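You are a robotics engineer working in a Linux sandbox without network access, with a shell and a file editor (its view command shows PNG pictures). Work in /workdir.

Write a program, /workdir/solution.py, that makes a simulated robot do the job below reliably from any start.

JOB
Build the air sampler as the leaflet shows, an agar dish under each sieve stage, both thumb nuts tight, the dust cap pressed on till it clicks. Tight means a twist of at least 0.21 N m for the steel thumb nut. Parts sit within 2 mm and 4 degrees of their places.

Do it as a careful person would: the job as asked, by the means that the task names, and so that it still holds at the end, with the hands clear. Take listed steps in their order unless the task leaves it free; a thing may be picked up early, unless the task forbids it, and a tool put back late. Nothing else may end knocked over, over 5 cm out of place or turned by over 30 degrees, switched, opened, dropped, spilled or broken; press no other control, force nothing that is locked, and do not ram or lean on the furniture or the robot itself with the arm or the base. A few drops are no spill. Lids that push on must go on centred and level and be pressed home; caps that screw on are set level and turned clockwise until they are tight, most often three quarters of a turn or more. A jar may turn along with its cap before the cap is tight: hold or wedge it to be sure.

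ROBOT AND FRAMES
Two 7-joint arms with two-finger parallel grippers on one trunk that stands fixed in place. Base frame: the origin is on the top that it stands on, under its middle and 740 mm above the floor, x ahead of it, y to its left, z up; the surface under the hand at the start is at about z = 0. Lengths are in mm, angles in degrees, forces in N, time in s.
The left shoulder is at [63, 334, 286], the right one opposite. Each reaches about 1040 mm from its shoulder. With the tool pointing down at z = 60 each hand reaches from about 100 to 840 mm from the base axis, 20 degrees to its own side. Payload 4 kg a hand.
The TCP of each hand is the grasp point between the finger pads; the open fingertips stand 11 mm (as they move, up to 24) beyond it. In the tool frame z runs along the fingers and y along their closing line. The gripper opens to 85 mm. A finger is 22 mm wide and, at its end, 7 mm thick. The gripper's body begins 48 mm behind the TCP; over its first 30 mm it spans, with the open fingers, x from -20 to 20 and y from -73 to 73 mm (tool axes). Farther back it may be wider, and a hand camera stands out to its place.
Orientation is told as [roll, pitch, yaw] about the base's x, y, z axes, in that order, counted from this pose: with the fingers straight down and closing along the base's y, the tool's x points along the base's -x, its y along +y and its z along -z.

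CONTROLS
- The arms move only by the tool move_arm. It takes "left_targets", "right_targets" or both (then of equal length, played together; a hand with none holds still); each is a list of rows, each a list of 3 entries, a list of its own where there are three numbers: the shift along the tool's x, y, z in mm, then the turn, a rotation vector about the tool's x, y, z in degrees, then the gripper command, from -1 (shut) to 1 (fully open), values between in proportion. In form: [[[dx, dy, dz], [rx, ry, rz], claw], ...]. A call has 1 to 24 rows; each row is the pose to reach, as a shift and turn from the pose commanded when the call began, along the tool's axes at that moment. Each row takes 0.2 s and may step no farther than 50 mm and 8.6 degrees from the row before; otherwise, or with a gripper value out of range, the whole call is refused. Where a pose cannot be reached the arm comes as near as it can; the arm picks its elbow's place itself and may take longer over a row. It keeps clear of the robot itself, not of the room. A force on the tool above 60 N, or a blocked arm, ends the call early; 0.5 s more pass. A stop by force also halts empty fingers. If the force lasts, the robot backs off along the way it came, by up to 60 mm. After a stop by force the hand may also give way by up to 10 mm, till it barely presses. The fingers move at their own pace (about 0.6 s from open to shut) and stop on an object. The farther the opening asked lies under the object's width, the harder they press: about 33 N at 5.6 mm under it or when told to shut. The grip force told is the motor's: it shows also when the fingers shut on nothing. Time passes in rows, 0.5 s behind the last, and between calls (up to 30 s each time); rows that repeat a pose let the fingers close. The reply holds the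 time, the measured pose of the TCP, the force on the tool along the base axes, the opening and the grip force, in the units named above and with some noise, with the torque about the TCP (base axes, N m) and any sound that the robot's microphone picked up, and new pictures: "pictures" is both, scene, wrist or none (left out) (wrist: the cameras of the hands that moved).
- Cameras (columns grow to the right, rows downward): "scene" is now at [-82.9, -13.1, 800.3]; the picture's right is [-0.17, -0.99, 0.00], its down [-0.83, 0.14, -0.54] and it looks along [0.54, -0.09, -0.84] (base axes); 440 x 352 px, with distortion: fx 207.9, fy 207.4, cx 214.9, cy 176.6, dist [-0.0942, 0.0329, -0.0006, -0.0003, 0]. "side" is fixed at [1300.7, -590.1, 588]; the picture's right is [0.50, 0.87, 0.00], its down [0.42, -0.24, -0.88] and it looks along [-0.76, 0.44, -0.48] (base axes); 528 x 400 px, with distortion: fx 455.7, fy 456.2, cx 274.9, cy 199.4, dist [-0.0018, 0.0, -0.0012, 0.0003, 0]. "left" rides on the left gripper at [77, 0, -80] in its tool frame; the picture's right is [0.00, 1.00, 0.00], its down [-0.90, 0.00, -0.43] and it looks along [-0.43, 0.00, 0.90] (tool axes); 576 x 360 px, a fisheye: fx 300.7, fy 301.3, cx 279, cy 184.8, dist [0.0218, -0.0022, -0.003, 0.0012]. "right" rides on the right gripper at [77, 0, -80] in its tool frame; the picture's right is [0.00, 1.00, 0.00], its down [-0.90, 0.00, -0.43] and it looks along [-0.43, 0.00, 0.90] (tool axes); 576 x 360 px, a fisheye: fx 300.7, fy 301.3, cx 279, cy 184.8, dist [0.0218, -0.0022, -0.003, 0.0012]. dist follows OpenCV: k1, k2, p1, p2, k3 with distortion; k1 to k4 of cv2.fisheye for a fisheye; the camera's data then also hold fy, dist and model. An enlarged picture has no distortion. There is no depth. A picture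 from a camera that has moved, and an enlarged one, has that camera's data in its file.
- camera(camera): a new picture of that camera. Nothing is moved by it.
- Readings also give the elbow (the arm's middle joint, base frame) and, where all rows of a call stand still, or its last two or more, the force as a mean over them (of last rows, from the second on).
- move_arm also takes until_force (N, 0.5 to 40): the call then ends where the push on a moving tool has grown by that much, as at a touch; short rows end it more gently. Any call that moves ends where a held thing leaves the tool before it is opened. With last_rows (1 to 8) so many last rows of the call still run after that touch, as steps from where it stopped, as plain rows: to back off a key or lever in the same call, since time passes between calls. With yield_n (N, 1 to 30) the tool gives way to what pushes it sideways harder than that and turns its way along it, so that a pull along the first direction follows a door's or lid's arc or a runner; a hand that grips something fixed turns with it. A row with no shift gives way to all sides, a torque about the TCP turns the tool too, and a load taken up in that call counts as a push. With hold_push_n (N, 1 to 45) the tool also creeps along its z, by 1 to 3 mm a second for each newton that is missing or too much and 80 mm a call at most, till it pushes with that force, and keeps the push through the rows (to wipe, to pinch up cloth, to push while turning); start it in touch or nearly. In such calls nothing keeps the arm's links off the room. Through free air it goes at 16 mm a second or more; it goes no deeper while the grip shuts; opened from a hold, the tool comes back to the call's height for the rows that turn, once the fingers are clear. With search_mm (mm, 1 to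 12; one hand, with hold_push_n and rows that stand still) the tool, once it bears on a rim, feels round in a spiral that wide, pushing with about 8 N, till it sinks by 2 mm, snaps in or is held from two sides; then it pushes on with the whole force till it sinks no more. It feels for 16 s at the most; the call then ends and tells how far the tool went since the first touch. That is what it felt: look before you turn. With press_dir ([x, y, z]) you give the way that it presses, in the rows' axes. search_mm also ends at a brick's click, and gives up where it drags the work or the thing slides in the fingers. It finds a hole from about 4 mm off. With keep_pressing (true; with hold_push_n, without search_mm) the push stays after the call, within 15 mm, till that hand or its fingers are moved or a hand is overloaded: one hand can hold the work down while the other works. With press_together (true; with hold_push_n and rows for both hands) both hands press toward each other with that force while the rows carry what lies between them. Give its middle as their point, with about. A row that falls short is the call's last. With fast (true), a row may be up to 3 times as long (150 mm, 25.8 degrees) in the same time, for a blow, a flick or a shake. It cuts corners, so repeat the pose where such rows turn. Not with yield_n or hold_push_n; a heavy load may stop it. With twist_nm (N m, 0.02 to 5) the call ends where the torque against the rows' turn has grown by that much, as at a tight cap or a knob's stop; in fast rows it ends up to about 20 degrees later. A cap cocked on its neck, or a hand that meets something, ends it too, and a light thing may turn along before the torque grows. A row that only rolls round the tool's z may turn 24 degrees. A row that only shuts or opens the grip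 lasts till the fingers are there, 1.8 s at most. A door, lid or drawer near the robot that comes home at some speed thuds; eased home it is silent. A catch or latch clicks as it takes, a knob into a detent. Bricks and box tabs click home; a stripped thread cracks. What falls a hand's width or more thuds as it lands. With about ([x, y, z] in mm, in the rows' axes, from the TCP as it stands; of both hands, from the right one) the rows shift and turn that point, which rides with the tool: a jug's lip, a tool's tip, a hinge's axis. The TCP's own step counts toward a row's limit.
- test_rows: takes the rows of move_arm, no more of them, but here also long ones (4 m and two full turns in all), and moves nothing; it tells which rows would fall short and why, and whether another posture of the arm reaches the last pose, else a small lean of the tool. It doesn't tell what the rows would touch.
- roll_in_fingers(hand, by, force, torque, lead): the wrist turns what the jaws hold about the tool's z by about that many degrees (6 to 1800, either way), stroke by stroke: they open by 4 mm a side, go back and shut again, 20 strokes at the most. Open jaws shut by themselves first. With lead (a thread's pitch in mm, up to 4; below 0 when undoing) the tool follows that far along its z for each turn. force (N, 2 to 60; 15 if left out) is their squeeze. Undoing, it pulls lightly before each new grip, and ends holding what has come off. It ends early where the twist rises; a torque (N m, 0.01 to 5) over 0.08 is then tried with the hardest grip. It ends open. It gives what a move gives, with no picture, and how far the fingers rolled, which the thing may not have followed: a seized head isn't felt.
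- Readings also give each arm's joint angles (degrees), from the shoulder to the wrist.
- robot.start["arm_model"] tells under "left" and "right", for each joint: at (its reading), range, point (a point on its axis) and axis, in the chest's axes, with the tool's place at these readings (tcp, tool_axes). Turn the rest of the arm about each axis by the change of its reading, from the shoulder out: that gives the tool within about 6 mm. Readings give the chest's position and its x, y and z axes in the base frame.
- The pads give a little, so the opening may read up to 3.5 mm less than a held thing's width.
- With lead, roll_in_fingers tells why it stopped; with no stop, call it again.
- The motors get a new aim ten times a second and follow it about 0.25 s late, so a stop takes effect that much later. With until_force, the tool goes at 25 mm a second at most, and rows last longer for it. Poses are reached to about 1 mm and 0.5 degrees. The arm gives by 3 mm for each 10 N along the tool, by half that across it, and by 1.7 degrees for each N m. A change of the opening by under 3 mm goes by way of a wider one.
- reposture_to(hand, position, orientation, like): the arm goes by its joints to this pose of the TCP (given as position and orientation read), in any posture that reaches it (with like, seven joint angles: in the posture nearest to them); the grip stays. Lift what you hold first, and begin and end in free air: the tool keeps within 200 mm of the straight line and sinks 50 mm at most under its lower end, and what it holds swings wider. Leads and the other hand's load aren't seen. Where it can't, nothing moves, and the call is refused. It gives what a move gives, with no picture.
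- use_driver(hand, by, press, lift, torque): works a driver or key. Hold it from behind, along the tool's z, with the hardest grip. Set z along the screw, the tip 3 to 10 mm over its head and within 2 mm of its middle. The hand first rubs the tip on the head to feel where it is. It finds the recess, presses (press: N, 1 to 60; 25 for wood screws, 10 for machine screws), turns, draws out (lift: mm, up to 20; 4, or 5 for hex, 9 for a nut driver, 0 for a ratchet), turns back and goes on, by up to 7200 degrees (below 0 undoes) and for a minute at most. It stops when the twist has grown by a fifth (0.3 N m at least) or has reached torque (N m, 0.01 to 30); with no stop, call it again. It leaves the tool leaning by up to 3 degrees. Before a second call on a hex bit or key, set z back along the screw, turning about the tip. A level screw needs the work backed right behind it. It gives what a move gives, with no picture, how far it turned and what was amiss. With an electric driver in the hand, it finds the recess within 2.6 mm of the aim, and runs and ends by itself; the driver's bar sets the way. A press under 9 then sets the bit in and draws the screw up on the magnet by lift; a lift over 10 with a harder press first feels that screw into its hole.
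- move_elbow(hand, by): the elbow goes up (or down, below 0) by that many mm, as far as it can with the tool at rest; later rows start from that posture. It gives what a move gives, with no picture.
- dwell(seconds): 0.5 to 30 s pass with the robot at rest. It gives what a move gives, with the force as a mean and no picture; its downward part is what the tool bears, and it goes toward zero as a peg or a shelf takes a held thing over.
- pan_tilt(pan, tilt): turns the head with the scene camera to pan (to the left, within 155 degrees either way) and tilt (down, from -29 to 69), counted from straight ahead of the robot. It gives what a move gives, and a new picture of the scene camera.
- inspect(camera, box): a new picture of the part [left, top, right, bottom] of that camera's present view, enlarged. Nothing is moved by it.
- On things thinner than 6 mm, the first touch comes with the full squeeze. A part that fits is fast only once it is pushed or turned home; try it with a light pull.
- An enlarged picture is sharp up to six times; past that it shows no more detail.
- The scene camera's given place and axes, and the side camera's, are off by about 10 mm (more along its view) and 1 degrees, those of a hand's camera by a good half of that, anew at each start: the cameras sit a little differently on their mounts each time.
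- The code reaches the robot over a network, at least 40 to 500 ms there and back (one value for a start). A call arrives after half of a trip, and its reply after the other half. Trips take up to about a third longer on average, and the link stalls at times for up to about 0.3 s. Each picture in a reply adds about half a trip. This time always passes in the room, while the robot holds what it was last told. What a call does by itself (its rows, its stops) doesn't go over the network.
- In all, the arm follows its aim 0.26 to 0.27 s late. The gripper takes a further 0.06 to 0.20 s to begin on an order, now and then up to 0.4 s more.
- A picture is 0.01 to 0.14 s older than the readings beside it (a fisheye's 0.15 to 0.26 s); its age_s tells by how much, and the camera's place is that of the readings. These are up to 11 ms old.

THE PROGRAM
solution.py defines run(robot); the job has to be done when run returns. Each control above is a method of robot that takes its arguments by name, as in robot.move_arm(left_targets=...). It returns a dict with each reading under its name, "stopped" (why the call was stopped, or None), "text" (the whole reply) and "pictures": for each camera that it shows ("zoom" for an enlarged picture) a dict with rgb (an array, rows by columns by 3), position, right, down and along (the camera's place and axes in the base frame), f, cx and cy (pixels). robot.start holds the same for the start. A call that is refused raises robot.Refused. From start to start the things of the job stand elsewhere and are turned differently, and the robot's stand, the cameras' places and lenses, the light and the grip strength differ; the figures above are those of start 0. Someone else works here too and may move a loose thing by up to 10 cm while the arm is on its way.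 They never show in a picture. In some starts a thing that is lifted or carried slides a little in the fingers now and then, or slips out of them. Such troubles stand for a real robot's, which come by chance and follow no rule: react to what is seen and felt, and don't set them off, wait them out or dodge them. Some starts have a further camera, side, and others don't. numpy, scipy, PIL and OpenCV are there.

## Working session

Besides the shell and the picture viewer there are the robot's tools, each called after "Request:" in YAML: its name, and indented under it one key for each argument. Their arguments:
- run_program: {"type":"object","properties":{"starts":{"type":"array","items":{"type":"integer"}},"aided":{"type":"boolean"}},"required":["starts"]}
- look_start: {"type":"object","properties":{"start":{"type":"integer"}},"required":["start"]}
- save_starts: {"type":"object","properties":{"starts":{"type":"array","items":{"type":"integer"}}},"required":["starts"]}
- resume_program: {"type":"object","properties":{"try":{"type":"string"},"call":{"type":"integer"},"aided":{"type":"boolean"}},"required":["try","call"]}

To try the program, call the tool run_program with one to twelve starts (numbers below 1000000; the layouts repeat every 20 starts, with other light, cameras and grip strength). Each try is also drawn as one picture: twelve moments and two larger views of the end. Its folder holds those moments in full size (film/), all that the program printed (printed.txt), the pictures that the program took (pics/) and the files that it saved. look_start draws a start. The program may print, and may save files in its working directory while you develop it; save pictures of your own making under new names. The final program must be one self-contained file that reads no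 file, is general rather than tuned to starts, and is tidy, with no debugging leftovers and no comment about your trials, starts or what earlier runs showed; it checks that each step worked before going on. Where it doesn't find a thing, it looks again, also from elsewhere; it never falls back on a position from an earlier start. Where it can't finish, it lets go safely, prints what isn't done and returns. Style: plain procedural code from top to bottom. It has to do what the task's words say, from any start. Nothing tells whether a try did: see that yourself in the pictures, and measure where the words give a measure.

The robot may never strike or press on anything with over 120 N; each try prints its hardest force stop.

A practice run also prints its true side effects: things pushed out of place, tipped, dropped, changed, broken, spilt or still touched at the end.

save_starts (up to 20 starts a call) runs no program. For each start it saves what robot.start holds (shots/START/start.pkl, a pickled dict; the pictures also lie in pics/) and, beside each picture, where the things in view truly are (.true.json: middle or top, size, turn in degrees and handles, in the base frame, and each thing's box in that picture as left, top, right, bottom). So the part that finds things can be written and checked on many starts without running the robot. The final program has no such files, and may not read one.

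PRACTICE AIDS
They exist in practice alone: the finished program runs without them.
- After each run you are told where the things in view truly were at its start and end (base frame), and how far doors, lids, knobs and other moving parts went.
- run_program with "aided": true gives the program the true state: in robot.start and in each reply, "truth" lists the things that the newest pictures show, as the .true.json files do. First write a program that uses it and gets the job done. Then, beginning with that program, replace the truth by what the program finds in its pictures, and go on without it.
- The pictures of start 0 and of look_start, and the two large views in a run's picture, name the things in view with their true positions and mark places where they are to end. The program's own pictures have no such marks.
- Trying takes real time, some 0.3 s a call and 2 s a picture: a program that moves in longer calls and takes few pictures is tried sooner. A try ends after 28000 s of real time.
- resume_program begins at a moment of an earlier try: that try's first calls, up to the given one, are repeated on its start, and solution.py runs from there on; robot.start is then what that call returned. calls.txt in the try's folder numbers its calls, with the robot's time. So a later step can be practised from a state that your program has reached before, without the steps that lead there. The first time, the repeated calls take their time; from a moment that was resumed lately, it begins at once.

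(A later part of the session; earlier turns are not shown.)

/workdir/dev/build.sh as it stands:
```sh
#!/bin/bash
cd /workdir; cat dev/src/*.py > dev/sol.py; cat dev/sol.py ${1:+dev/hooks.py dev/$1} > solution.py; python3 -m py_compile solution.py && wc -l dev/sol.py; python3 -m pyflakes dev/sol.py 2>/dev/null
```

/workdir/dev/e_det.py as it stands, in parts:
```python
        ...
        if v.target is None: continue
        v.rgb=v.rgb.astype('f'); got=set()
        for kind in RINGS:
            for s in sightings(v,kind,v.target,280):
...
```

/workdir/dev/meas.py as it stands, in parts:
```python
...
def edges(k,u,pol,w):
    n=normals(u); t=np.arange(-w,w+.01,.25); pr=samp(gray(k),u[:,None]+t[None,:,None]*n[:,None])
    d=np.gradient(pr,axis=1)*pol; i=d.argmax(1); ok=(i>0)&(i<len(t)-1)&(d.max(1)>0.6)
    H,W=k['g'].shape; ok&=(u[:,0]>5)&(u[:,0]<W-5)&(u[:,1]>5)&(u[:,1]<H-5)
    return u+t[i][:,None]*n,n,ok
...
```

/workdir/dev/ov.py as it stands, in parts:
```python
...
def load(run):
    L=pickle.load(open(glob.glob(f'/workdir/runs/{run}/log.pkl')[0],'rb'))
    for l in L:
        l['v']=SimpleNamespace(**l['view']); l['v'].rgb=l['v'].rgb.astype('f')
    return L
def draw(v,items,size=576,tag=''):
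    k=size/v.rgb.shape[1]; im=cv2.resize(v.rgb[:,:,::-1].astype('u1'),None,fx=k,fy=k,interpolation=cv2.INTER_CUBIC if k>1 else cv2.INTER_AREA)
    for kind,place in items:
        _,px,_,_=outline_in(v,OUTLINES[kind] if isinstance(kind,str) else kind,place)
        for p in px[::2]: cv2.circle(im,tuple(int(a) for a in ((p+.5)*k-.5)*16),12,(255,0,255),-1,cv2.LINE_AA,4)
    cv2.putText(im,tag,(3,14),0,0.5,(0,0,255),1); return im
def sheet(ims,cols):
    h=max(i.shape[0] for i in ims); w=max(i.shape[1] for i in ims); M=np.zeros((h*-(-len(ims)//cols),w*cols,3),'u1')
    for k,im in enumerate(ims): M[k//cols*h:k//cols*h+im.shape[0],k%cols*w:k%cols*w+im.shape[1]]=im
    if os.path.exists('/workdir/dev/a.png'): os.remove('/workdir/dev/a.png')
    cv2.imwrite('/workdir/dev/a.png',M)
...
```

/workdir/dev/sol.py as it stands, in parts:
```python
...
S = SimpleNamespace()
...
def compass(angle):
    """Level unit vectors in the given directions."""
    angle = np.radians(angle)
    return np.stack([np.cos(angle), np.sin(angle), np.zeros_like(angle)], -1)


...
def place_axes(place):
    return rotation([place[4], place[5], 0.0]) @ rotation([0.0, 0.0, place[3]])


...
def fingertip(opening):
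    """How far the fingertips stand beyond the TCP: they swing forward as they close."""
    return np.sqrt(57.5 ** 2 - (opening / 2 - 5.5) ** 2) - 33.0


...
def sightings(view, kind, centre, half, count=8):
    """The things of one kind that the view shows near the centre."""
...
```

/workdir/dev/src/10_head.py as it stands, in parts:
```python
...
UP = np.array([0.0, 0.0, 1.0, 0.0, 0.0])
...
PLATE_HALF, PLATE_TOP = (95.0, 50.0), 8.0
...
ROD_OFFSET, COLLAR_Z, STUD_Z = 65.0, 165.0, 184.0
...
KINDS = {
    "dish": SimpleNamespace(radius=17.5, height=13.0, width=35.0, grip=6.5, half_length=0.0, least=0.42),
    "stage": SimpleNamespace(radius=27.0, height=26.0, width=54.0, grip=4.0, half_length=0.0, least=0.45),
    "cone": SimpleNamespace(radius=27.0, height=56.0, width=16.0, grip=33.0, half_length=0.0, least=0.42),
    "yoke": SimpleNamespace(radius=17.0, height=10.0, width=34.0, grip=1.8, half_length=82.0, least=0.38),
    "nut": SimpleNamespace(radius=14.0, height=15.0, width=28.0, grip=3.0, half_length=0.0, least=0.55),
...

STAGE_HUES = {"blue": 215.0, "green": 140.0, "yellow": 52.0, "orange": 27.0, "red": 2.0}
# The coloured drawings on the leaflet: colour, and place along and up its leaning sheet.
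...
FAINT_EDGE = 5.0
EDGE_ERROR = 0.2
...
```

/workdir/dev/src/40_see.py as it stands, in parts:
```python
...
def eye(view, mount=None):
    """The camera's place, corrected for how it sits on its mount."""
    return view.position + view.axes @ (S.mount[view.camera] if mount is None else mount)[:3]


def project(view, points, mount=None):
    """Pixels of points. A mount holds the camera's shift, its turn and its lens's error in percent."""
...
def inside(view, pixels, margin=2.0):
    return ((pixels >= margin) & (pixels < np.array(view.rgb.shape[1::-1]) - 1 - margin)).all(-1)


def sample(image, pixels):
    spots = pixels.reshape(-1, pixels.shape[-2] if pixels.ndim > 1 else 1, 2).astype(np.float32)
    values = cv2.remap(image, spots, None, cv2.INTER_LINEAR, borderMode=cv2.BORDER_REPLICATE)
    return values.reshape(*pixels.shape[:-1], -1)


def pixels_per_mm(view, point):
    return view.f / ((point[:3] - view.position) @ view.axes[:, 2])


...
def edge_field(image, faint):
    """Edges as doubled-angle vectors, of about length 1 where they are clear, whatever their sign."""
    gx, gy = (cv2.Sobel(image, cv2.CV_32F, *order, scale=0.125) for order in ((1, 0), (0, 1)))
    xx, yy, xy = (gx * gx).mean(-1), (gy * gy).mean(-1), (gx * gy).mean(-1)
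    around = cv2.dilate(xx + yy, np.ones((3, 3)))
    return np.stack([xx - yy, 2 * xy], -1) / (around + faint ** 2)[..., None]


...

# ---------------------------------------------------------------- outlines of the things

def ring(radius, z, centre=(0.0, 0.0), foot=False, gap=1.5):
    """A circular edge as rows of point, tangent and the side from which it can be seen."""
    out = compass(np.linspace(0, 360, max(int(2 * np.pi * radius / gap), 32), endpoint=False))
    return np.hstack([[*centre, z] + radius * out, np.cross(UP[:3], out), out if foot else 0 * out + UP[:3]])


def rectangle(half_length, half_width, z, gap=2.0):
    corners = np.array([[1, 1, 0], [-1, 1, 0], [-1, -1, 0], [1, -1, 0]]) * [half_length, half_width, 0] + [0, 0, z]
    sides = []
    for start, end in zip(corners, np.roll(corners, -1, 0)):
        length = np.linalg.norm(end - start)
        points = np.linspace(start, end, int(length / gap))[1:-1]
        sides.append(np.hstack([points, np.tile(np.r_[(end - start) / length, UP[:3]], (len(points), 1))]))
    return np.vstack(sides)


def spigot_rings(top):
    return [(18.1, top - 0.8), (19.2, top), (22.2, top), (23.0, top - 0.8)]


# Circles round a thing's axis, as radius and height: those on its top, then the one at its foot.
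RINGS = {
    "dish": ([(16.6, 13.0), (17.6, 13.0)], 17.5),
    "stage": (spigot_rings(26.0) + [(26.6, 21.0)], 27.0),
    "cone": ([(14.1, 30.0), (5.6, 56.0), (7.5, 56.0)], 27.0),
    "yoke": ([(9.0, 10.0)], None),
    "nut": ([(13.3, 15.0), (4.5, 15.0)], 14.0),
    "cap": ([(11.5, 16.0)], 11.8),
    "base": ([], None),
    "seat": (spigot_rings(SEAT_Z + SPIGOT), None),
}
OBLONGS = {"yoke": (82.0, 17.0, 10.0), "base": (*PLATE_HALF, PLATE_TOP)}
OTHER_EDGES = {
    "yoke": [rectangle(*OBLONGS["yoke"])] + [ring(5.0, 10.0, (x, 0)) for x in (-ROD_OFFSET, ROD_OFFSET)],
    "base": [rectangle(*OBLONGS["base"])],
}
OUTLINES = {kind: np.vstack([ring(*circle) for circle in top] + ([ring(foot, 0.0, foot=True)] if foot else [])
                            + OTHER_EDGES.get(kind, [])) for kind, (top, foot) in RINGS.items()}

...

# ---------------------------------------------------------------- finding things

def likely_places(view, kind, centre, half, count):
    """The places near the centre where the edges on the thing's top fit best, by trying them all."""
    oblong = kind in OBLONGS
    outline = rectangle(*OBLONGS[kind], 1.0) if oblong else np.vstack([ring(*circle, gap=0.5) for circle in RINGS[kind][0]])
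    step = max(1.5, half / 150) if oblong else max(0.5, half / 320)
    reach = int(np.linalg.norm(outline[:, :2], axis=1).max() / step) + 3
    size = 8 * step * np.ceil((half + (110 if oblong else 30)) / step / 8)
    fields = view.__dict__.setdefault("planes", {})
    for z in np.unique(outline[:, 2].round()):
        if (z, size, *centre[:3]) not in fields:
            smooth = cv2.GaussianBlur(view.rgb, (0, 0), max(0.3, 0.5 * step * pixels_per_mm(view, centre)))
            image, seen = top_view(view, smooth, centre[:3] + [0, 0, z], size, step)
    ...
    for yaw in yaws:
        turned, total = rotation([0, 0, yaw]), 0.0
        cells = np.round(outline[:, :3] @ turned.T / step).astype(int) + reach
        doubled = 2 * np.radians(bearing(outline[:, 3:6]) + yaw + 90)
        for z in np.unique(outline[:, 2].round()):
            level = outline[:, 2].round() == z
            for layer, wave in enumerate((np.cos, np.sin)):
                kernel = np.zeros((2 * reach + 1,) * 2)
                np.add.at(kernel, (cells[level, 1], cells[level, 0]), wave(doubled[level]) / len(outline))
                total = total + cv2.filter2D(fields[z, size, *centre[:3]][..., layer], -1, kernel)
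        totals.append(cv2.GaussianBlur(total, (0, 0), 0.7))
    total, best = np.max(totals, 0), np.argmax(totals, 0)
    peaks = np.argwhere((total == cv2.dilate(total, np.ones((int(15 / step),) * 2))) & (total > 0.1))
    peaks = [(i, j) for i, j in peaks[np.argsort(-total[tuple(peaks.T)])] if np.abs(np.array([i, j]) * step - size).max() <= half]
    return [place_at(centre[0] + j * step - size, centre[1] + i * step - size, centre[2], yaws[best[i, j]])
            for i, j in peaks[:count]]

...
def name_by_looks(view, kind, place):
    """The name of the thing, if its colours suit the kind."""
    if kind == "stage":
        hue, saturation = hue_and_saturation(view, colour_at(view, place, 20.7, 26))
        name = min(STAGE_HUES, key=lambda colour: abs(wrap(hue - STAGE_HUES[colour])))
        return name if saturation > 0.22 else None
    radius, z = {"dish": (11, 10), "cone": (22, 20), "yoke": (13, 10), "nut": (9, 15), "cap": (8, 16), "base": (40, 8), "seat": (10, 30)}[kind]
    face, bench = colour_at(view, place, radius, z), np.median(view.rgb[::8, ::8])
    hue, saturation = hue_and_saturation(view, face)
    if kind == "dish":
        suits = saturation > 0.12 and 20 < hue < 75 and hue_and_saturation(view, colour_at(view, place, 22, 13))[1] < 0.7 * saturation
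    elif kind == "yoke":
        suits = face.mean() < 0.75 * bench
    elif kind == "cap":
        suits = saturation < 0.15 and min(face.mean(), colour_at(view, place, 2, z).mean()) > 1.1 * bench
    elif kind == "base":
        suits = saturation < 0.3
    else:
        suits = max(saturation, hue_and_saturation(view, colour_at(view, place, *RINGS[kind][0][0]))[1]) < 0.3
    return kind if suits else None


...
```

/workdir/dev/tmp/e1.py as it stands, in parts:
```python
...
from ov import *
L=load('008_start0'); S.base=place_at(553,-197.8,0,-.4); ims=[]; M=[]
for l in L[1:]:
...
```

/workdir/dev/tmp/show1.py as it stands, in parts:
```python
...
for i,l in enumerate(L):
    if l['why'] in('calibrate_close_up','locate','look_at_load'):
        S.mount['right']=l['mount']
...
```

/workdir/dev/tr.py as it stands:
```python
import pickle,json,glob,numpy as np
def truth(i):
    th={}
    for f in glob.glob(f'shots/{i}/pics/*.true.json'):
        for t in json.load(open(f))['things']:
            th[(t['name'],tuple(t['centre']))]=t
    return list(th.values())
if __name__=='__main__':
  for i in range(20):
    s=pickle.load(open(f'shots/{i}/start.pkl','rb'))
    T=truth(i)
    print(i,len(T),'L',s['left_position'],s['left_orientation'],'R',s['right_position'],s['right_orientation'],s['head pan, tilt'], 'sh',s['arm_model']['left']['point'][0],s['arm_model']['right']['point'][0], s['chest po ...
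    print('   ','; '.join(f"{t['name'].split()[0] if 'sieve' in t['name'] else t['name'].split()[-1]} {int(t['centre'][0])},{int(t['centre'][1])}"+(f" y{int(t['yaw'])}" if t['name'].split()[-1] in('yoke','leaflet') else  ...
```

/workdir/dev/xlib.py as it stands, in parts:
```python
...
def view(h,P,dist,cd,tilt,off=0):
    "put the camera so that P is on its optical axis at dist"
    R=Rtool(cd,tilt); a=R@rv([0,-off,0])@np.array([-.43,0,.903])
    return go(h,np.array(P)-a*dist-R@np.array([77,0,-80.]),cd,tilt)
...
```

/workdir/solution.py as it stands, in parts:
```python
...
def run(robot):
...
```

View /workdir/dev/a.png

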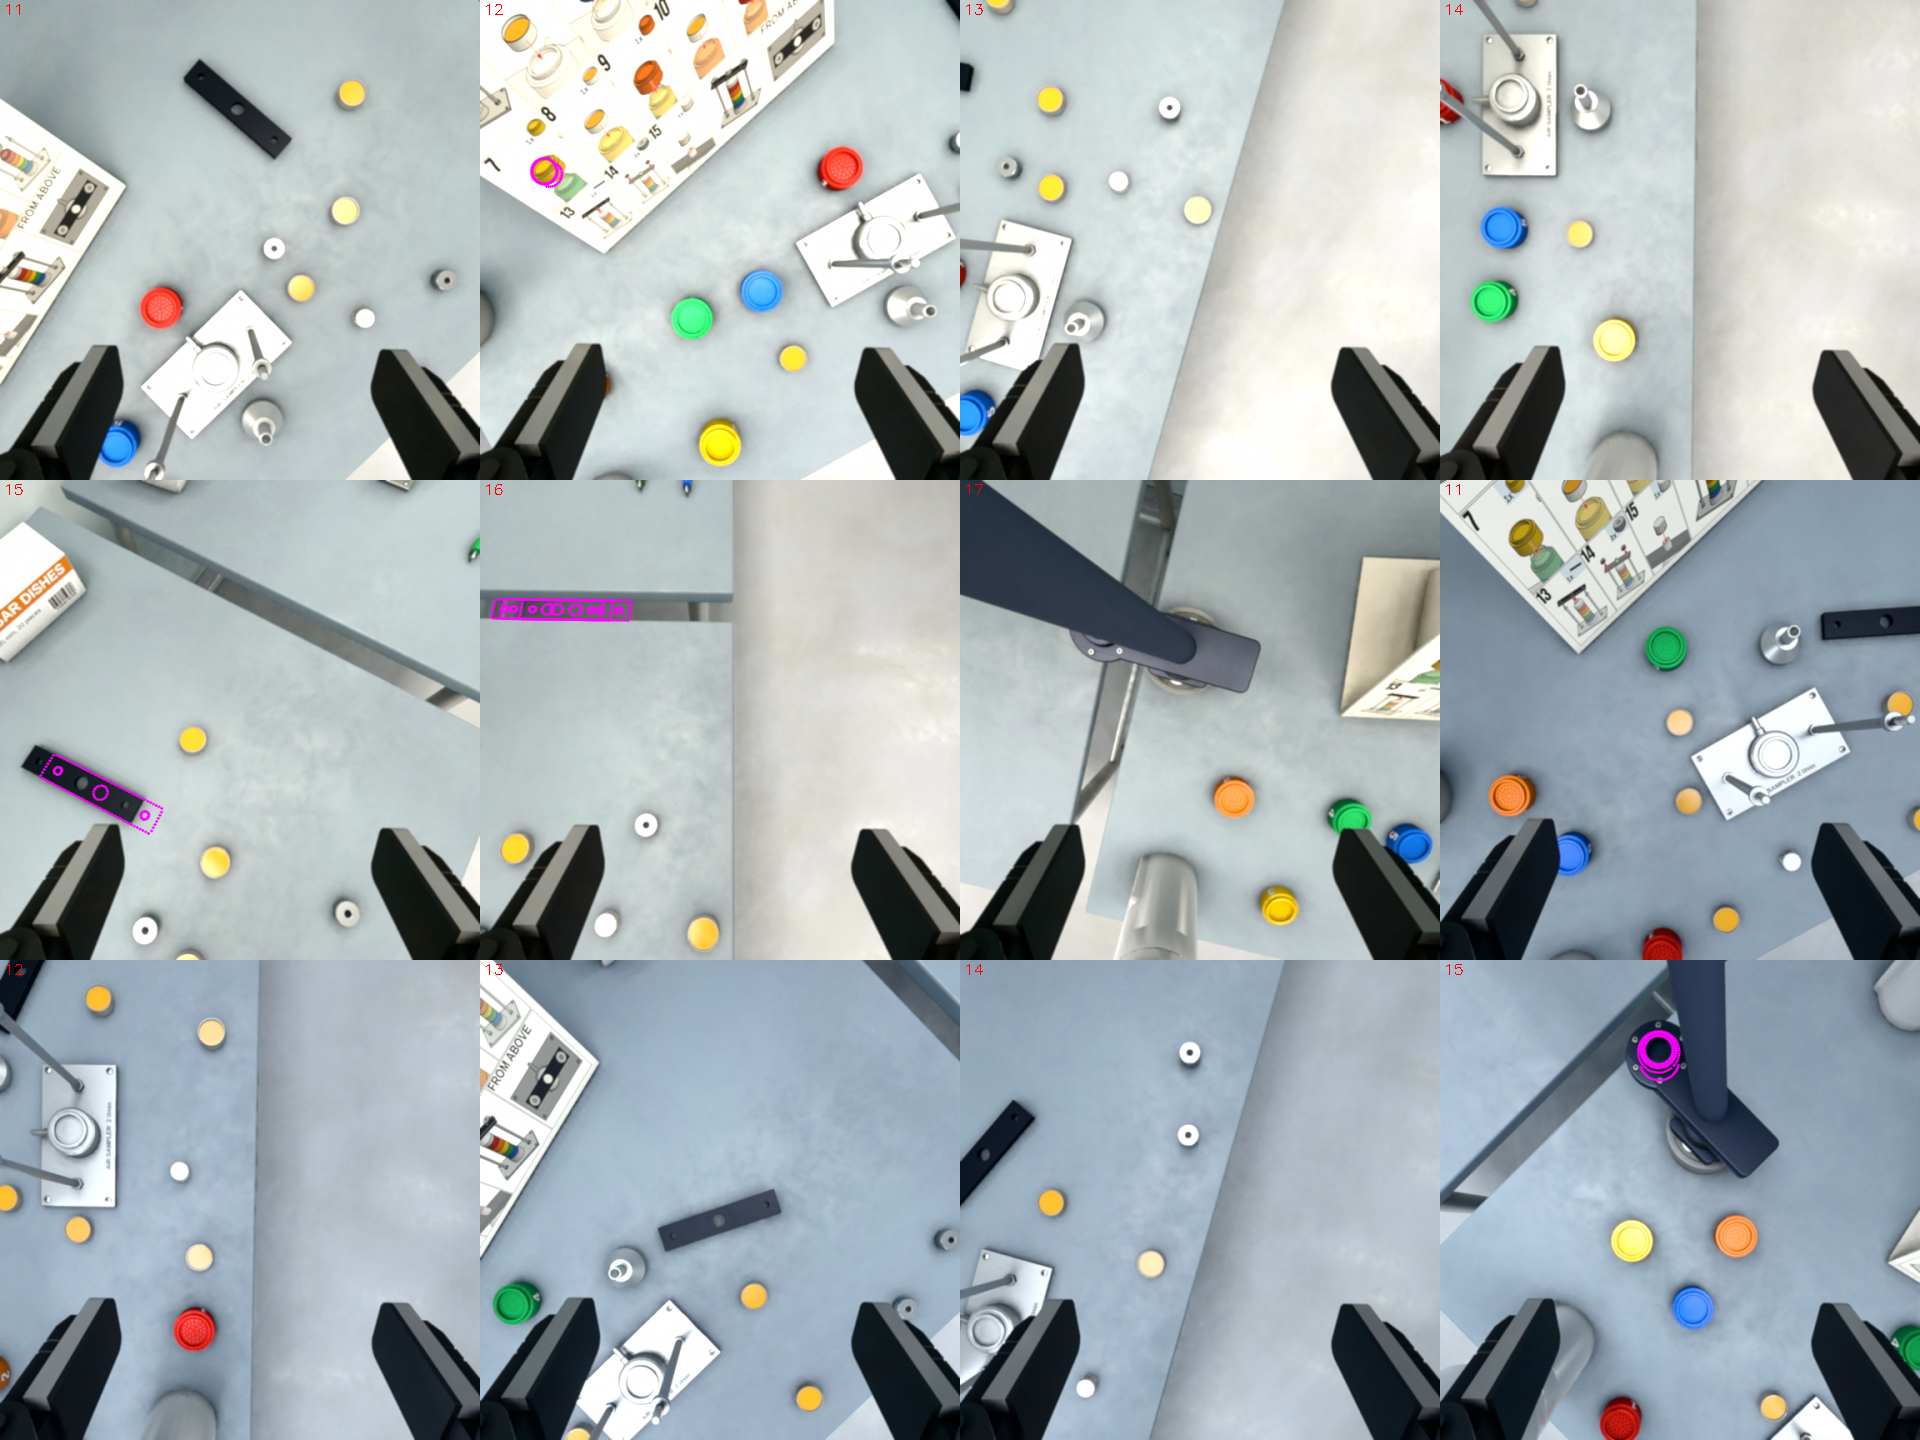

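```bash
cd /workdir/dev; cp -r src tmp/src_v1; python3 - <<'E'
s=open('src/40_see.py').read()
a=s.index('# ---------------------------------------------------------------- outlines of the things')
b=s.index('# ---------------------------------------------------------------- finding things')
new='''# ---------------------------------------------------------------- outlines of the things

def ring(radius, z, weight=1.0, centre=(0.0, 0.0), gap=1.5):
    """A circular edge as rows of point, tangent and weight."""
    out = compass(np.linspace(0, 360, max(int(2 * np.pi * radius / gap), 32), endpoint=False))
    return np.c_[[*centre, z] + radius * out, np.cross(UP[:3], out), np.full(len(out), weight)]


def rectangle(half_length, half_width, z, gap=2.0):
    """A level rectangle; its short sides weigh as much as its long ones."""
    corners = np.array([[1, 1, 0], [-1, 1, 0], [-1, -1, 0], [1, -1, 0]]) * [half_length, half_width, 0] + [0, 0, z]
    sides = []
    for start, end in zip(corners, np.roll(corners, -1, 0)):
        length = np.linalg.norm(end - start)
        points = np.linspace(start, end, int(length / gap))[1:-1]
        sides.append(np.c_[points, np.tile(np.r_[(end - start) / length, 2 * half_width / length], (len(points), 1))])
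    return np.vstack(sides)


def outline_of(kind):
    rings = [ring(*corner) for corner in PROFILES.get(kind, []) if corner[2]]
    if kind == "yoke":
        rings = [ring(9.0, 10.0, 0.5)] + [ring(5.0, 10.0, 0.3, (x, 0)) for x in (-ROD_OFFSET, ROD_OFFSET)]
    return np.vstack(rings + ([rectangle(*OBLONGS[kind])] if kind in OBLONGS else []))


OUTLINES = {kind: outline_of(kind) for kind in (*PROFILES, *OBLONGS)}


def placed(points, place):
    return place[:3] + points @ place_axes(place).T


def behind_fingers(view, points):
    position, axes = view.tool
    rays = (points + np.linspace(0, 0.9, 19)[:, None, None] * (eye(view) - points) - position) @ axes
    beside = np.abs(rays[..., 1]) - view.opening / 2
    return ((np.abs(rays[..., 0]) < 13) & (beside > -1) & (beside < 18) & (rays[..., 2] < fingertip(view.opening) + 1)).any(0)


def facing(view, kind, place):
    """The rows of the outline that the thing itself does not hide from the view."""
    outline = OUTLINES[kind]
    if kind not in PROFILES:
        return outline
    sight = (eye(view) - place[:3]) @ place_axes(place) - outline[:, :3]
    sight /= np.linalg.norm(sight, axis=1, keepdims=True)
    rays = outline[:, :3] + np.r_[0.5:8:0.5, 8:50:2][:, None, None] * sight
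    radii, heights, _ = np.array(PROFILES[kind]).T
    surface = np.interp(np.hypot(rays[..., 0], rays[..., 1]), np.maximum.accumulate(radii), heights)
    return outline[(rays[..., 2] > surface - 0.05).all(0)]


def outline_in(view, kind, place):
    """The outline as the view shows it: points in the thing's frame, pixels, normals, weights and the share in view."""
    outline = facing(view, kind, place)
    points = placed(outline[:, :3], place)
    pixels = project(view, points)
    along = project(view, placed(outline[:, :3] + 0.1 * outline[:, 3:6], place)) - pixels
    normals = along[:, ::-1] * [1, -1] / (np.linalg.norm(along, axis=1, keepdims=True) + 1e-9)
    shown = inside(view, pixels) & ~behind_fingers(view, points)
    return SimpleNamespace(points=outline[shown, :3], pixels=pixels[shown], normals=normals[shown],
                           weights=outline[shown, 6], share=outline[shown, 6].sum() / max(outline[:, 6].sum(), 1))


def agreement(view, seen, pixels, scale):
    """How well the picture's edges at these pixels run along the outline's, point by point."""
    blur = 0.6 if scale < 3 else 0.9
    fields = view.__dict__.setdefault("edges", {})
    if blur not in fields:
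        fields[blur] = edge_field(cv2.GaussianBlur(view.rgb, (0, 0), blur), FAINT_EDGE / (0.4 + blur))
    x, y = seen.normals.T
    return (sample(fields[blur], pixels) * np.c_[x * x - y * y, 2 * x * y]).sum(-1)


def support(view, kind, place):
    """How well the picture's edges bear out a thing at a place, from 0 to about 1."""
    seen, scale = outline_in(view, kind, place), pixels_per_mm(view, place)
    if seen.share < 0.5:
        return 0.0
    slack = np.array([-1, 0, 1])[:, None, None] * max(0.2 * scale, 1.0)
    return np.average(agreement(view, seen, seen.pixels + slack * seen.normals, scale).max(0), weights=seen.weights) * np.sqrt(seen.share)


def best_of(view, kind, place, changes):
    """Tries all these changes of the place, and gives the place that the picture's edges bear out best."""
    seen = outline_in(view, kind, place)
    if seen.share < 0.3:
        return place
    pick = slice(None, None, 1 + len(seen.points) // 300)
    seen = SimpleNamespace(**{name: getattr(seen, name)[pick] for name in ("points", "pixels", "normals", "weights")})
    slopes = np.array([project(view, placed(seen.points, place + step)) - seen.pixels for step in np.eye(6)], np.float32)
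    scores = [agreement(view, seen, seen.pixels + np.tensordot(batch, slopes, 1), pixels_per_mm(view, place)) @ seen.weights
              for batch in np.array_split(changes.astype(np.float32), 1 + len(changes) // 2000)]
    return place + changes[np.argmax(np.concatenate(scores))]


def changes_along(*ways):
    """All combinations of steps along the ways, each given as a direction, a reach and a step."""
    ticks = np.meshgrid(*[np.arange(-round(reach / step), round(reach / step) + 1) * step for _, reach, step in ways])
    return np.stack(ticks, -1).reshape(-1, len(ways)) @ np.array([direction for direction, _, _ in ways])


def edge_matches(view, kind, place, window):
    """For the outline's points, the nearest clear edge within the window (mm) along their normals."""
    seen, scale = outline_in(view, kind, place), pixels_per_mm(view, place)
    seen.view, normals = view, seen.normals
    if len(normals) < 8:
        return seen
    offsets = np.arange(-8, 9) * max(window * scale, 2.0) / 7
    smooth = cv2.GaussianBlur(view.rgb, (0, 0), max(0.6, 0.1 * scale))
    spots = seen.pixels[:, None] + offsets[:, None] * normals[:, None]
    aside = 0.25 * scale * (normals[:, ::-1] * [1, -1])[:, None]
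    rise = sum(sample(smooth, spots + step * aside + 0.5 * normals[:, None])
               - sample(smooth, spots + step * aside - 0.5 * normals[:, None]) for step in (-1, 0, 1)) / 3
    strength = np.sqrt((rise ** 2).mean(-1)) * scale
    before, middle, after = strength[:, :-2], strength[:, 1:-1], strength[:, 2:]
    merit = (middle > before) * (middle >= after) * np.sqrt(middle) * np.exp(-1.5 * (offsets[1:-1] / offsets[-2]) ** 2)
    rows, best = np.arange(len(normals)), merit.argmax(1)
    before, middle, after = before[rows, best], middle[rows, best], after[rows, best]
    shift = offsets[best + 1] + 0.5 * (offsets[1] - offsets[0]) * (after - before) / np.maximum(2 * middle - before - after, 1e-6)
    seen.pixels = seen.pixels + (merit[rows, best] > 0)[:, None] * shift[:, None] * normals
    seen.weights = (merit[rows, best] > 0) * np.sqrt(seen.weights) * middle / np.hypot(middle, 4 * FAINT_EDGE) / scale
    return seen


def misfit(match, place, mount=None):
    """How far the outline lies from its matched edges, in mm, eased for strays and scaled for least squares."""
    gaps = ((project(match.view, placed(match.points, place), mount) - match.pixels) * match.normals).sum(1)
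    gaps = gaps * match.weights / EDGE_ERROR
    return np.sign(gaps) * np.sqrt(np.log1p(gaps ** 2) * 40 / max(len(gaps), 40))


def refine(view, kind, place, spread, windows=(0.45, 0.35), expected=None):
    """The place that best fits the view's edges. The spread tells how far each figure may be from the expected."""
    expected, spread = place if expected is None else expected, np.array(spread, float)
    free = spread > 0
    place = np.array(place, float)
    for window in windows:
        match = edge_matches(view, kind, place, window)

        def residuals(values):
            place[free] = values
            return np.r_[misfit(match, place), (values - expected[free]) / spread[free]]

        place[free] = least_squares(residuals, place[free], method="lm", max_nfev=80).x
    return place


'''
s=s[:a]+new+s[b:]
s=s.replace("np.vstack([ring(*circle, gap=0.5) for circle in RINGS[kind][0]])","np.vstack([ring(*circle, gap=0.5) for circle in TOP_RINGS[kind]])")
s=s.replace("np.add.at(kernel, (cells[level, 1], cells[level, 0]), wave(doubled[level]) / len(outline))","np.add.at(kernel, (cells[level, 1], cells[level, 0]), (wave(doubled) * outline[:, 6])[level] / outline[:, 6].sum())")
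s=s.replace("*RINGS[kind][0][0]","*TOP_RINGS[kind][0]")
open('src/40_see.py','w').write(s)
s=open('src/10_head.py').read()
s=s.replace('''STAGE_HUES =''','''# Round things in section, from the axis outward: each corner's radius, height, and how clearly it shows.
PROFILES = {
    "dish": [(15.8, 10, 0), (16.55, 9.3, 1), (16.55, 13, 1), (17.65, 13, 1), (17.3, 0, 1)],
    "stage": [(18.15, 21, 0.5), (18.2, 25.1, 1), (19.15, 26, 1), (22.2, 26, 1), (23.05, 25.1, 1), (23.1, 21, 0.5),
              (26.4, 21, 0), (27.1, 20.5, 1), (27, 0, 1)],
    "seat": [(18.15, 30, 0.5), (18.2, 34.1, 1), (19.15, 35, 1), (22.2, 35, 1), (23.05, 34.1, 1), (23.1, 30, 0.5),
             (27.9, 30, 1), (31, 26.9, 1), (31.1, 8, 0.5)],
    "cone": [(5.2, 40, 0), (5.2, 55, 1), (5.9, 56, 1), (7.2, 56, 1), (8, 55, 1), (8, 30, 0.5), (14.15, 30, 1),
             (27.1, 11.7, 1), (27, 0, 1)],
    "cap": [(11.1, 16, 1), (12, 15, 1), (12, 0, 1)],
    "nut": [(4.3, 8, 0), (4.3, 14.4, 1), (4.6, 15, 1), (13.15, 15, 1), (14, 14, 1), (14, 0, 1)],
}
# Oblong things as half length, half width and height, and the circles by which round ones are sought.
OBLONGS = {"yoke": (82.0, 17.0, 10.0), "base": (*PLATE_HALF, PLATE_TOP)}
TOP_RINGS = {
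    "dish": [(16.6, 13.0), (17.6, 13.0)],
    "stage": [(18.1, 25.2), (19.2, 26.0), (22.2, 26.0), (23.0, 25.2), (26.6, 21.0)],
    "cone": [(14.1, 30.0), (5.6, 56.0), (7.5, 56.0)],
    "nut": [(13.3, 15.0), (4.5, 15.0)],
    "cap": [(11.5, 16.0)],
}

STAGE_HUES =''')
open('src/10_head.py','w').write(s)
s=open('ov.py').read()
s=s.replace("_,px,_,_=outline_in(v,OUTLINES[kind] if isinstance(kind,str) else kind,place)","px=outline_in(v,kind,place).pixels")
open('ov.py','w').write(s)
s=open('e_det.py').read()
s=s.replace("for kind in RINGS","for kind in (*KINDS,'base')").replace("v.rgb=v.rgb.astype('f');","v.rgb=v.rgb.astype('f'); v.__dict__.setdefault('tool',(v.position+1e4,np.eye(3))); v.__dict__.setdefault('opening',85.);")
open('e_det.py','w').write(s)
E
./build.sh; cd ..; python3 dev/e_det.py 2>&1 | cut -c1-420
```

```text
1329 dev/sol.py
miss 1 3 inlet cone [518. 523.]
1 79.5
13 60.5
15 46.3
16 42.3
18 62.8
5 84.5
7 88.5
9 58.4
dish true 84 0.75 [(0.0, 1, 3), (0.0, 13, 3), (0.0, 13, 6), (0.0, 13, 11), (0.0, 15, 4), (0.0, 15, 4)]
   false 20 [(0.45, 7, 5, (-209, -212)), (0.4, 7, 2, (-177, -23)), (0.39, 1, 2, (-138, 13)), (0.39, 1, 2, (-190, 54)), (0.39, 13, 5, (-207, -225)), (0.38, 7, 2, (-180, 62)), (0.38, 7, 5, (-178, -106)), (0.37, 13, 11, 'yellow'), (0.36, 1, 2, (-205, -32))]
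stage true 81 0.71 [(0.0, 1, 3), (0.0, 18, 5), (0.0, 5, 11), (0.0, 9, 8), (0.16, 9, 5), (0.18, 7, 7)]
   false 32 [(0.52, 5, 2, (-107, -39)), (0.4, 15, 2, (-112, 47)), (0.39, 16, 2, (-109, 33)), (0.38, 5, 5, (-114, 31)), (0.37, 9, 2, (-105, 28)), (0.36, 1, 5, (-105, 30)), (0.36, 7, 2, (-110, -38)), (0.35, 1, 2, (-112, -45)), (0.35, 13, 5, (-109, 43))]
cone true 18 0.6 [(0.08, 9, 8), (0.09, 9, 8), (0.14, 15, 4), (0.14, 9, 3), (0.15, 13, 6), (0.16, 16, 3)]
   false 273 [(0.38, 1, 3, (189, 34)), (0.38, 7, 3, (190, 39)), (0.36, 18, 5, (188, -54)), (0.35, 1, 2, (182, 36)), (0.35, 7, 6, 'yellow'), (0.33, 18, 2, (-142, 83)), (0.33, 18, 5, (182, -45)), (0.31, 13, 2, (-170, 4)), (0.31, 16, 4, (622, -195))]
yoke true 23 0.46 [(0.19, 18, 3), (0.22, 15, 4), (0.24, 9, 5), (0.25, 5, 3), (0.25, 9, 5), (0.27, 16, 6)]
   false 165 [(0.33, 7, 5, (-116, 3)), (0.33, 9, 2, (-71, -91)), (0.32, 13, 4, (260, 461)), (0.31, 1, 11, (242, -553)), (0.31, 13, 4, (277, 461)), (0.3, 18, 2, (-151, 12)), (0.29, 16, 2, (-75, -86)), (0.29, 7, 11, (78, -562)), (0.28, 1, 11, (74, -552))]
nut true 49 0.74 [(0.25, 15, 6), (0.25, 15, 6), (0.26, 15, 7), (0.32, 16, 7), (0.33, 1, 5), (0.34, 1, 3)]
   false 309 [(0.55, 18, 6, 'cone'), (0.52, 16, 3, 'cone'), (0.5, 13, 6, 'cone'), (0.47, 16, 4, (626, -196)), (0.43, 9, 4, (620, -199)), (0.41, 13, 3, 'cap'), (0.41, 9, 4, (426, -199)), (0.4, 7, 3, 'cap'), (0.39, 13, 2, (143, -71))]
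cap true 14 0.73 [(0.63, 15, 3), (0.7, 1, 3), (0.7, 15, 8), (0.71, 1, 2), (0.71, 13, 6), (0.71, 9, 5)]
   false 46 [(0.65, 16, 4, (625, -196)), (0.62, 9, 4, (620, -199)), (0.41, 13, 5, (-188, -186)), (0.41, 5, 6, 'leaflet'), (0.4, 9, 3, 'cone'), (0.39, 1, 2, 'nut'), (0.38, 15, 3, (329, 128)), (0.38, 7, 4, 'cone'), (0.37, 5, 6, 'cone')]
base true 0 0.0 []
   false 517 [(0.75, 13, 6, (189, -144)), (0.74, 18, 6, (183, -46)), (0.67, 15, 4, (458, -180)), (0.64, 1, 6, (184, 49)), (0.64, 15, 3, (453, -178)), (0.61, 1, 3, (187, 40)), (0.59, 7, 6, (182, 52)), (0.58, 13, 5, (186, -142)), (0.58, 18, 3, (183, -58)), (0.58, 5, 2, (156, 120)), (0.58, 7, 2, (182, 45)), (0.56, 7, 3, (186, 45)), (0.53, 1, 2, (184, 42)), (0.52, 5, 6, (223, 89)), (0.51, 18, 5, (185, -50)), (0.49, 16, 4
```

```bash
cd /workdir; cat > dev/tmp/show2.py <<'E'
import sys; sys.path.insert(0,'/workdir/dev')
from ov import *
import cProfile,pstats
pr=cProfile.Profile(); pr.enable()
for run in('009_start0','009_start15'):
  L=load(run); T=truth(int(run.split('start')[1]))
  for i,l in enumerate(L):
    if l['why']=='take_stock' and l['radius']>200:
        S.mount['right']=l['mount']; v=l['v']
        ss=[s for k in KINDS for s in sightings(v,k,l['target'],290,3 if k=='yoke' else 7) if s.score>0.3]
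        def ok(s):
            t=min(T,key=lambda t:np.hypot(*(np.array(t['centre'][:2])-s.place[:2])))
            return np.hypot(*(np.array(t['centre'][:2])-s.place[:2]))<8 and s.name in t['name']
        print(run,i,' '.join(f"{s.name}{'' if ok(s) else '!'}:{s.score:.2f}" for s in ss))
pr.disable(); pstats.Stats(pr).sort_stats('tottime').print_stats(8)
E
python3 dev/tmp/show2.py | cut -c1-260; nproc
```

```text
009_start0 11 dish:0.82 dish:0.81 dish:0.71 red:0.56 blue!:0.31 cone:0.64 cone!:0.33 yoke:0.66 nut:0.79 nut:0.63 nut!:0.51 nut!:0.40 nut!:0.38 nut!:0.36 cap:0.65 cap!:0.35
009_start0 12 dish:0.86 dish!:0.49 blue:0.55 yellow:0.64 red:0.65 green:0.56 yellow!:0.34 cone:0.60 cone!:0.31 nut!:0.31 nut!:0.31 nut!:0.34 nut!:0.39 cap!:0.32
009_start0 13 dish:0.83 dish:0.84 cone:0.61 nut!:0.50 nut:0.58 nut!:0.39 nut:0.72 nut!:0.36 cap:0.54
009_start0 14 dish:0.80 green:0.70 blue:0.68 yellow:0.51 cone:0.65 cone!:0.36 cone!:0.35 nut!:0.32 nut!:0.33 cap!:0.50
009_start0 15 dish:0.85 dish:0.79 cone!:0.34 yoke:0.67 yoke!:0.33 nut:0.79 nut:0.80 nut!:0.37
009_start0 16 dish:0.78 dish:0.82 yoke!:0.33 yoke!:0.33 nut:0.79 nut!:0.42 cap:0.66 cap!:0.36
009_start0 17 yellow:0.70 orange:0.60 green:0.44 nut!:0.31
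009_start15 11 dish:0.86 dish:0.84 dish:0.82 dish:0.68 orange:0.57 green:0.64 blue!:0.52 cone:0.63 cone!:0.33 nut!:0.44 nut!:0.37 nut!:0.37 cap:0.75 cap!:0.35
009_start15 12 dish:0.81 dish:0.78 dish:0.75 dish:0.77 red:0.65 cone!:0.37 nut!:0.46 cap:0.77
009_start15 13 dish:0.86 dish:0.80 green:0.69 cone:0.60 cone!:0.32 cone!:0.32 yoke:0.69 nut!:0.38 nut!:0.39 nut!:0.32 nut!:0.32
009_start15 14 dish:0.82 dish:0.86 nut:0.79 nut:0.75 nut:0.39 nut!:0.38 nut!:0.35 nut:0.32 cap:0.78
009_start15 15 dish:0.75 blue:0.60 orange:0.58 yellow:0.53 blue!:0.46 red:0.54
         564725 function calls (564291 primitive calls) in 45.367 seconds

   Ordered by: internal time
   List reduced from 383 to 8 due to restriction <8>

   ncalls  tottime  percall  cumtime  percall filename:lineno(function)
     1920   28.041    0.015   28.041    0.015 {filter2D}
    27778    5.480    0.000    5.480    0.000 {method 'reduce' of 'numpy.ufunc' objects}
      102    1.574    0.015    1.574    0.015 {method 'argmax' of 'numpy.ndarray' objects}
       72    1.434    0.020   42.147    0.585 /workdir/dev/sol.py:764(likely_places)
      120    1.416    0.012    6.480    0.054 /workdir/dev/sol.py:594(edge_field)
     1074    0.938    0.001    0.938    0.001 {GaussianBlur}
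     1149    0.788    0.001    0.788    0.001 {remap}
      240    0.619    0.003    0.619    0.003 {Sobel}


2
```

```bash
cd /workdir; cat > dev/tmp/e3.py <<'E'
import sys; sys.path.insert(0,'/workdir/dev')
from ov import *
X,Y,Z=np.eye(6)[:3]
def land(view,kind,place,changes):
    seen = outline_in(view, kind, place)
    pick = slice(None, None, 1 + len(seen.points) // 300)
    seen = SimpleNamespace(**{name: getattr(seen, name)[pick] for name in ("points", "pixels", "normals", "weights")})
    slopes = np.array([project(view, placed(seen.points, place + step)) - seen.pixels for step in np.eye(6)], np.float32)
    sc = np.concatenate([agreement(view, seen, seen.pixels + np.tensordot(batch, slopes, 1), pixels_per_mm(view, place)) @ seen.weights
              for batch in np.array_split(changes.astype(np.float32), 1 + len(changes) // 2000)])/seen.weights.sum()
    b=sc.argmax(); px=np.tensordot(changes-changes[b],slopes.mean(1),1); far=np.linalg.norm(px,axis=1)>0.8*pixels_per_mm(view,place)
    b2=np.where(far,sc,-1).argmax()
    return changes[b],sc[b],changes[b2],sc[b2]
ims=[]
for run in('009_start0','009_start15','008_start0'):
  L=load(run)
  for i,l in enumerate(L):
    v=l['v']; S.mount['right']=l['mount']
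    if l['why']=='calibrate_close_up': kind,place='seat',l['base']; ch=changes_along((X,6,.3),(Y,6,.3),(Z,5,1))
    elif l['why'] in('locate','look_at_load') and 'kind' in l: kind,place=l['kind'],l['place']; ch=changes_along((X,5,.25),(Y,5,.25))
    else: continue
    t=time.time(); c,s,c2,s2=land(v,kind,place,ch); t=time.time()-t
    p=refine(v,kind,place+c,(1,1,2 if kind=='seat' else 0,0,0,0))
    print(run,i,l['why'][:8],kind,c[:3],round(s,2),'2nd',(c2-c)[:3],round(s2,2),'refined',(p-place-c)[:3],'sup',round(support(v,kind,p),2),round(t,2))
    if kind=='seat' or i in(19,23,26,29,30,34): ims.append(draw(v,[(kind,p)],480,f"{run} {i}"))
sheet(ims[:12],4)
E
python3 dev/tmp/e3.py | cut -c1-260
```

```text
009_start0 7 calibrat seat [0.  0.6 2. ] 0.49 2nd [ 1.5 -0.3 -3. ] 0.33 refined [ 0.19 -0.07 -0.14] sup 0.66 0.31
009_start0 8 calibrat seat [ 0.3 -0.3  2. ] 0.48 2nd [-1.5  0.3 -2. ] 0.34 refined [-0.05 -0.08 -0.06] sup 0.64 0.28
009_start0 9 calibrat seat [ 0.  -0.3  1. ] 0.49 2nd [-1.2 -0.6 -1. ] 0.33 refined [0.07 0.01 0.34] sup 0.66 0.29
009_start0 19 locate dish [0. 0. 0.] 0.77 2nd [1.  0.5 0. ] 0.28 refined [-0.02 -0.02  0.  ] sup 0.81 0.06
009_start0 20 look_at_ dish [0. 0. 0.] 0.84 2nd [ 0.75 -0.75  0.  ] 0.34 refined [ 0.01 -0.01  0.  ] sup 0.77 0.06
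009_start0 22 locate dish [0. 0. 0.] 0.81 2nd [ 0.5 -1.   0. ] 0.32 refined [0. 0. 0.] sup 0.82 0.06
009_start0 23 look_at_ dish [0. 0. 0.] 0.78 2nd [0.5 1.  0. ] 0.32 refined [0.02 0.01 0.  ] sup 0.72 0.05
009_start0 24 look_at_ dish [0. 0. 0.] 0.77 2nd [0.5 1.  0. ] 0.33 refined [0.01 0.02 0.  ] sup 0.71 0.06
009_start0 25 look_at_ dish [0. 0. 0.] 0.77 2nd [0.5 1.  0. ] 0.33 refined [0.01 0.03 0.  ] sup 0.71 0.05
009_start0 26 locate dish [0. 0. 0.] 0.74 2nd [-1.  -0.5  0. ] 0.31 refined [0.   0.01 0.  ] sup 0.77 0.05
009_start0 28 locate stage [0. 0. 0.] 0.62 2nd [-0.25  0.75  0.  ] 0.3 refined [-0.  0.  0.] sup 0.71 0.06
009_start0 29 look_at_ stage [0. 0. 0.] 0.54 2nd [-0.75  0.    0.  ] 0.24 refined [ 0.   -0.01  0.  ] sup 0.59 0.06
009_start0 30 locate stage [0. 0. 0.] 0.56 2nd [-0.5  0.5  0. ] 0.28 refined [-0.01 -0.01  0.  ] sup 0.65 0.06
009_start0 32 locate dish [0. 0. 0.] 0.85 2nd [ 1.   -0.75  0.  ] 0.29 refined [0.02 0.01 0.  ] sup 0.86 0.05
009_start0 33 look_at_ dish [0. 0. 0.] 0.78 2nd [0.5 1.  0. ] 0.33 refined [0.02 0.02 0.  ] sup 0.72 0.05
009_start0 34 locate dish [0.5 0.  0. ] 0.68 2nd [ 1.  -0.5  0. ] 0.33 refined [-0.03  0.11  0.  ] sup 0.83 0.05
009_start15 7 calibrat seat [ 0.3 -0.6  5. ] 0.37 2nd [-0.6 -0.6  0. ] 0.35 refined [-0.37  0.19  0.51] sup 0.58 0.29
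009_start15 8 calibrat seat [-0.9 -0.3  5. ] 0.34 2nd [0.9 0.9 0. ] 0.32 refined [ 0.32 -0.07  0.37] sup 0.54 0.32
009_start15 9 calibrat seat [-1.2 -0.3  5. ] 0.36 2nd [ 0.6 -0.6  0. ] 0.35 refined [0.19 0.16 0.25] sup 0.55 0.28
009_start15 17 locate dish [-0.5  -1.25  0.  ] 0.32 2nd [ 1.   -0.75  0.  ] 0.27 refined [ 0.11 -0.03  0.  ] sup 0.4 0.05
009_start15 18 look_at_ dish [0. 0. 0.] 0.24 2nd [-1.    0.25  0.  ] 0.24 refined [-0.03 -0.12  0.  ] sup 0.31 0.05
009_start15 19 look_at_ dish [0. 0. 0.] 0.27 2nd [-1.   0.5  0. ] 0.24 refined [-0.01 -0.01  0.  ] sup 0.33 0.05
009_start15 20 look_at_ dish [-1.  1.  0.] 0.25 2nd [ 1.25 -0.25  0.  ] 0.24 refined [ 0.04 -0.06  0.  ] sup 0.29 0.05
009_start15 21 look_at_ dish [0.   0.25 0.  ] 0.27 2nd [-1.   -0.75  0.  ] 0.26 refined [-0.03 -0.01  0.  ] sup 0.34 0.05
009_start15 22 look_at_ dish [0.25 1.   0.  ] 0.29 2nd [-0.25 -1.25  0.  ] 0.26 refined [ 0.02 -0.05  0.  ] sup 0.34 0.05
```

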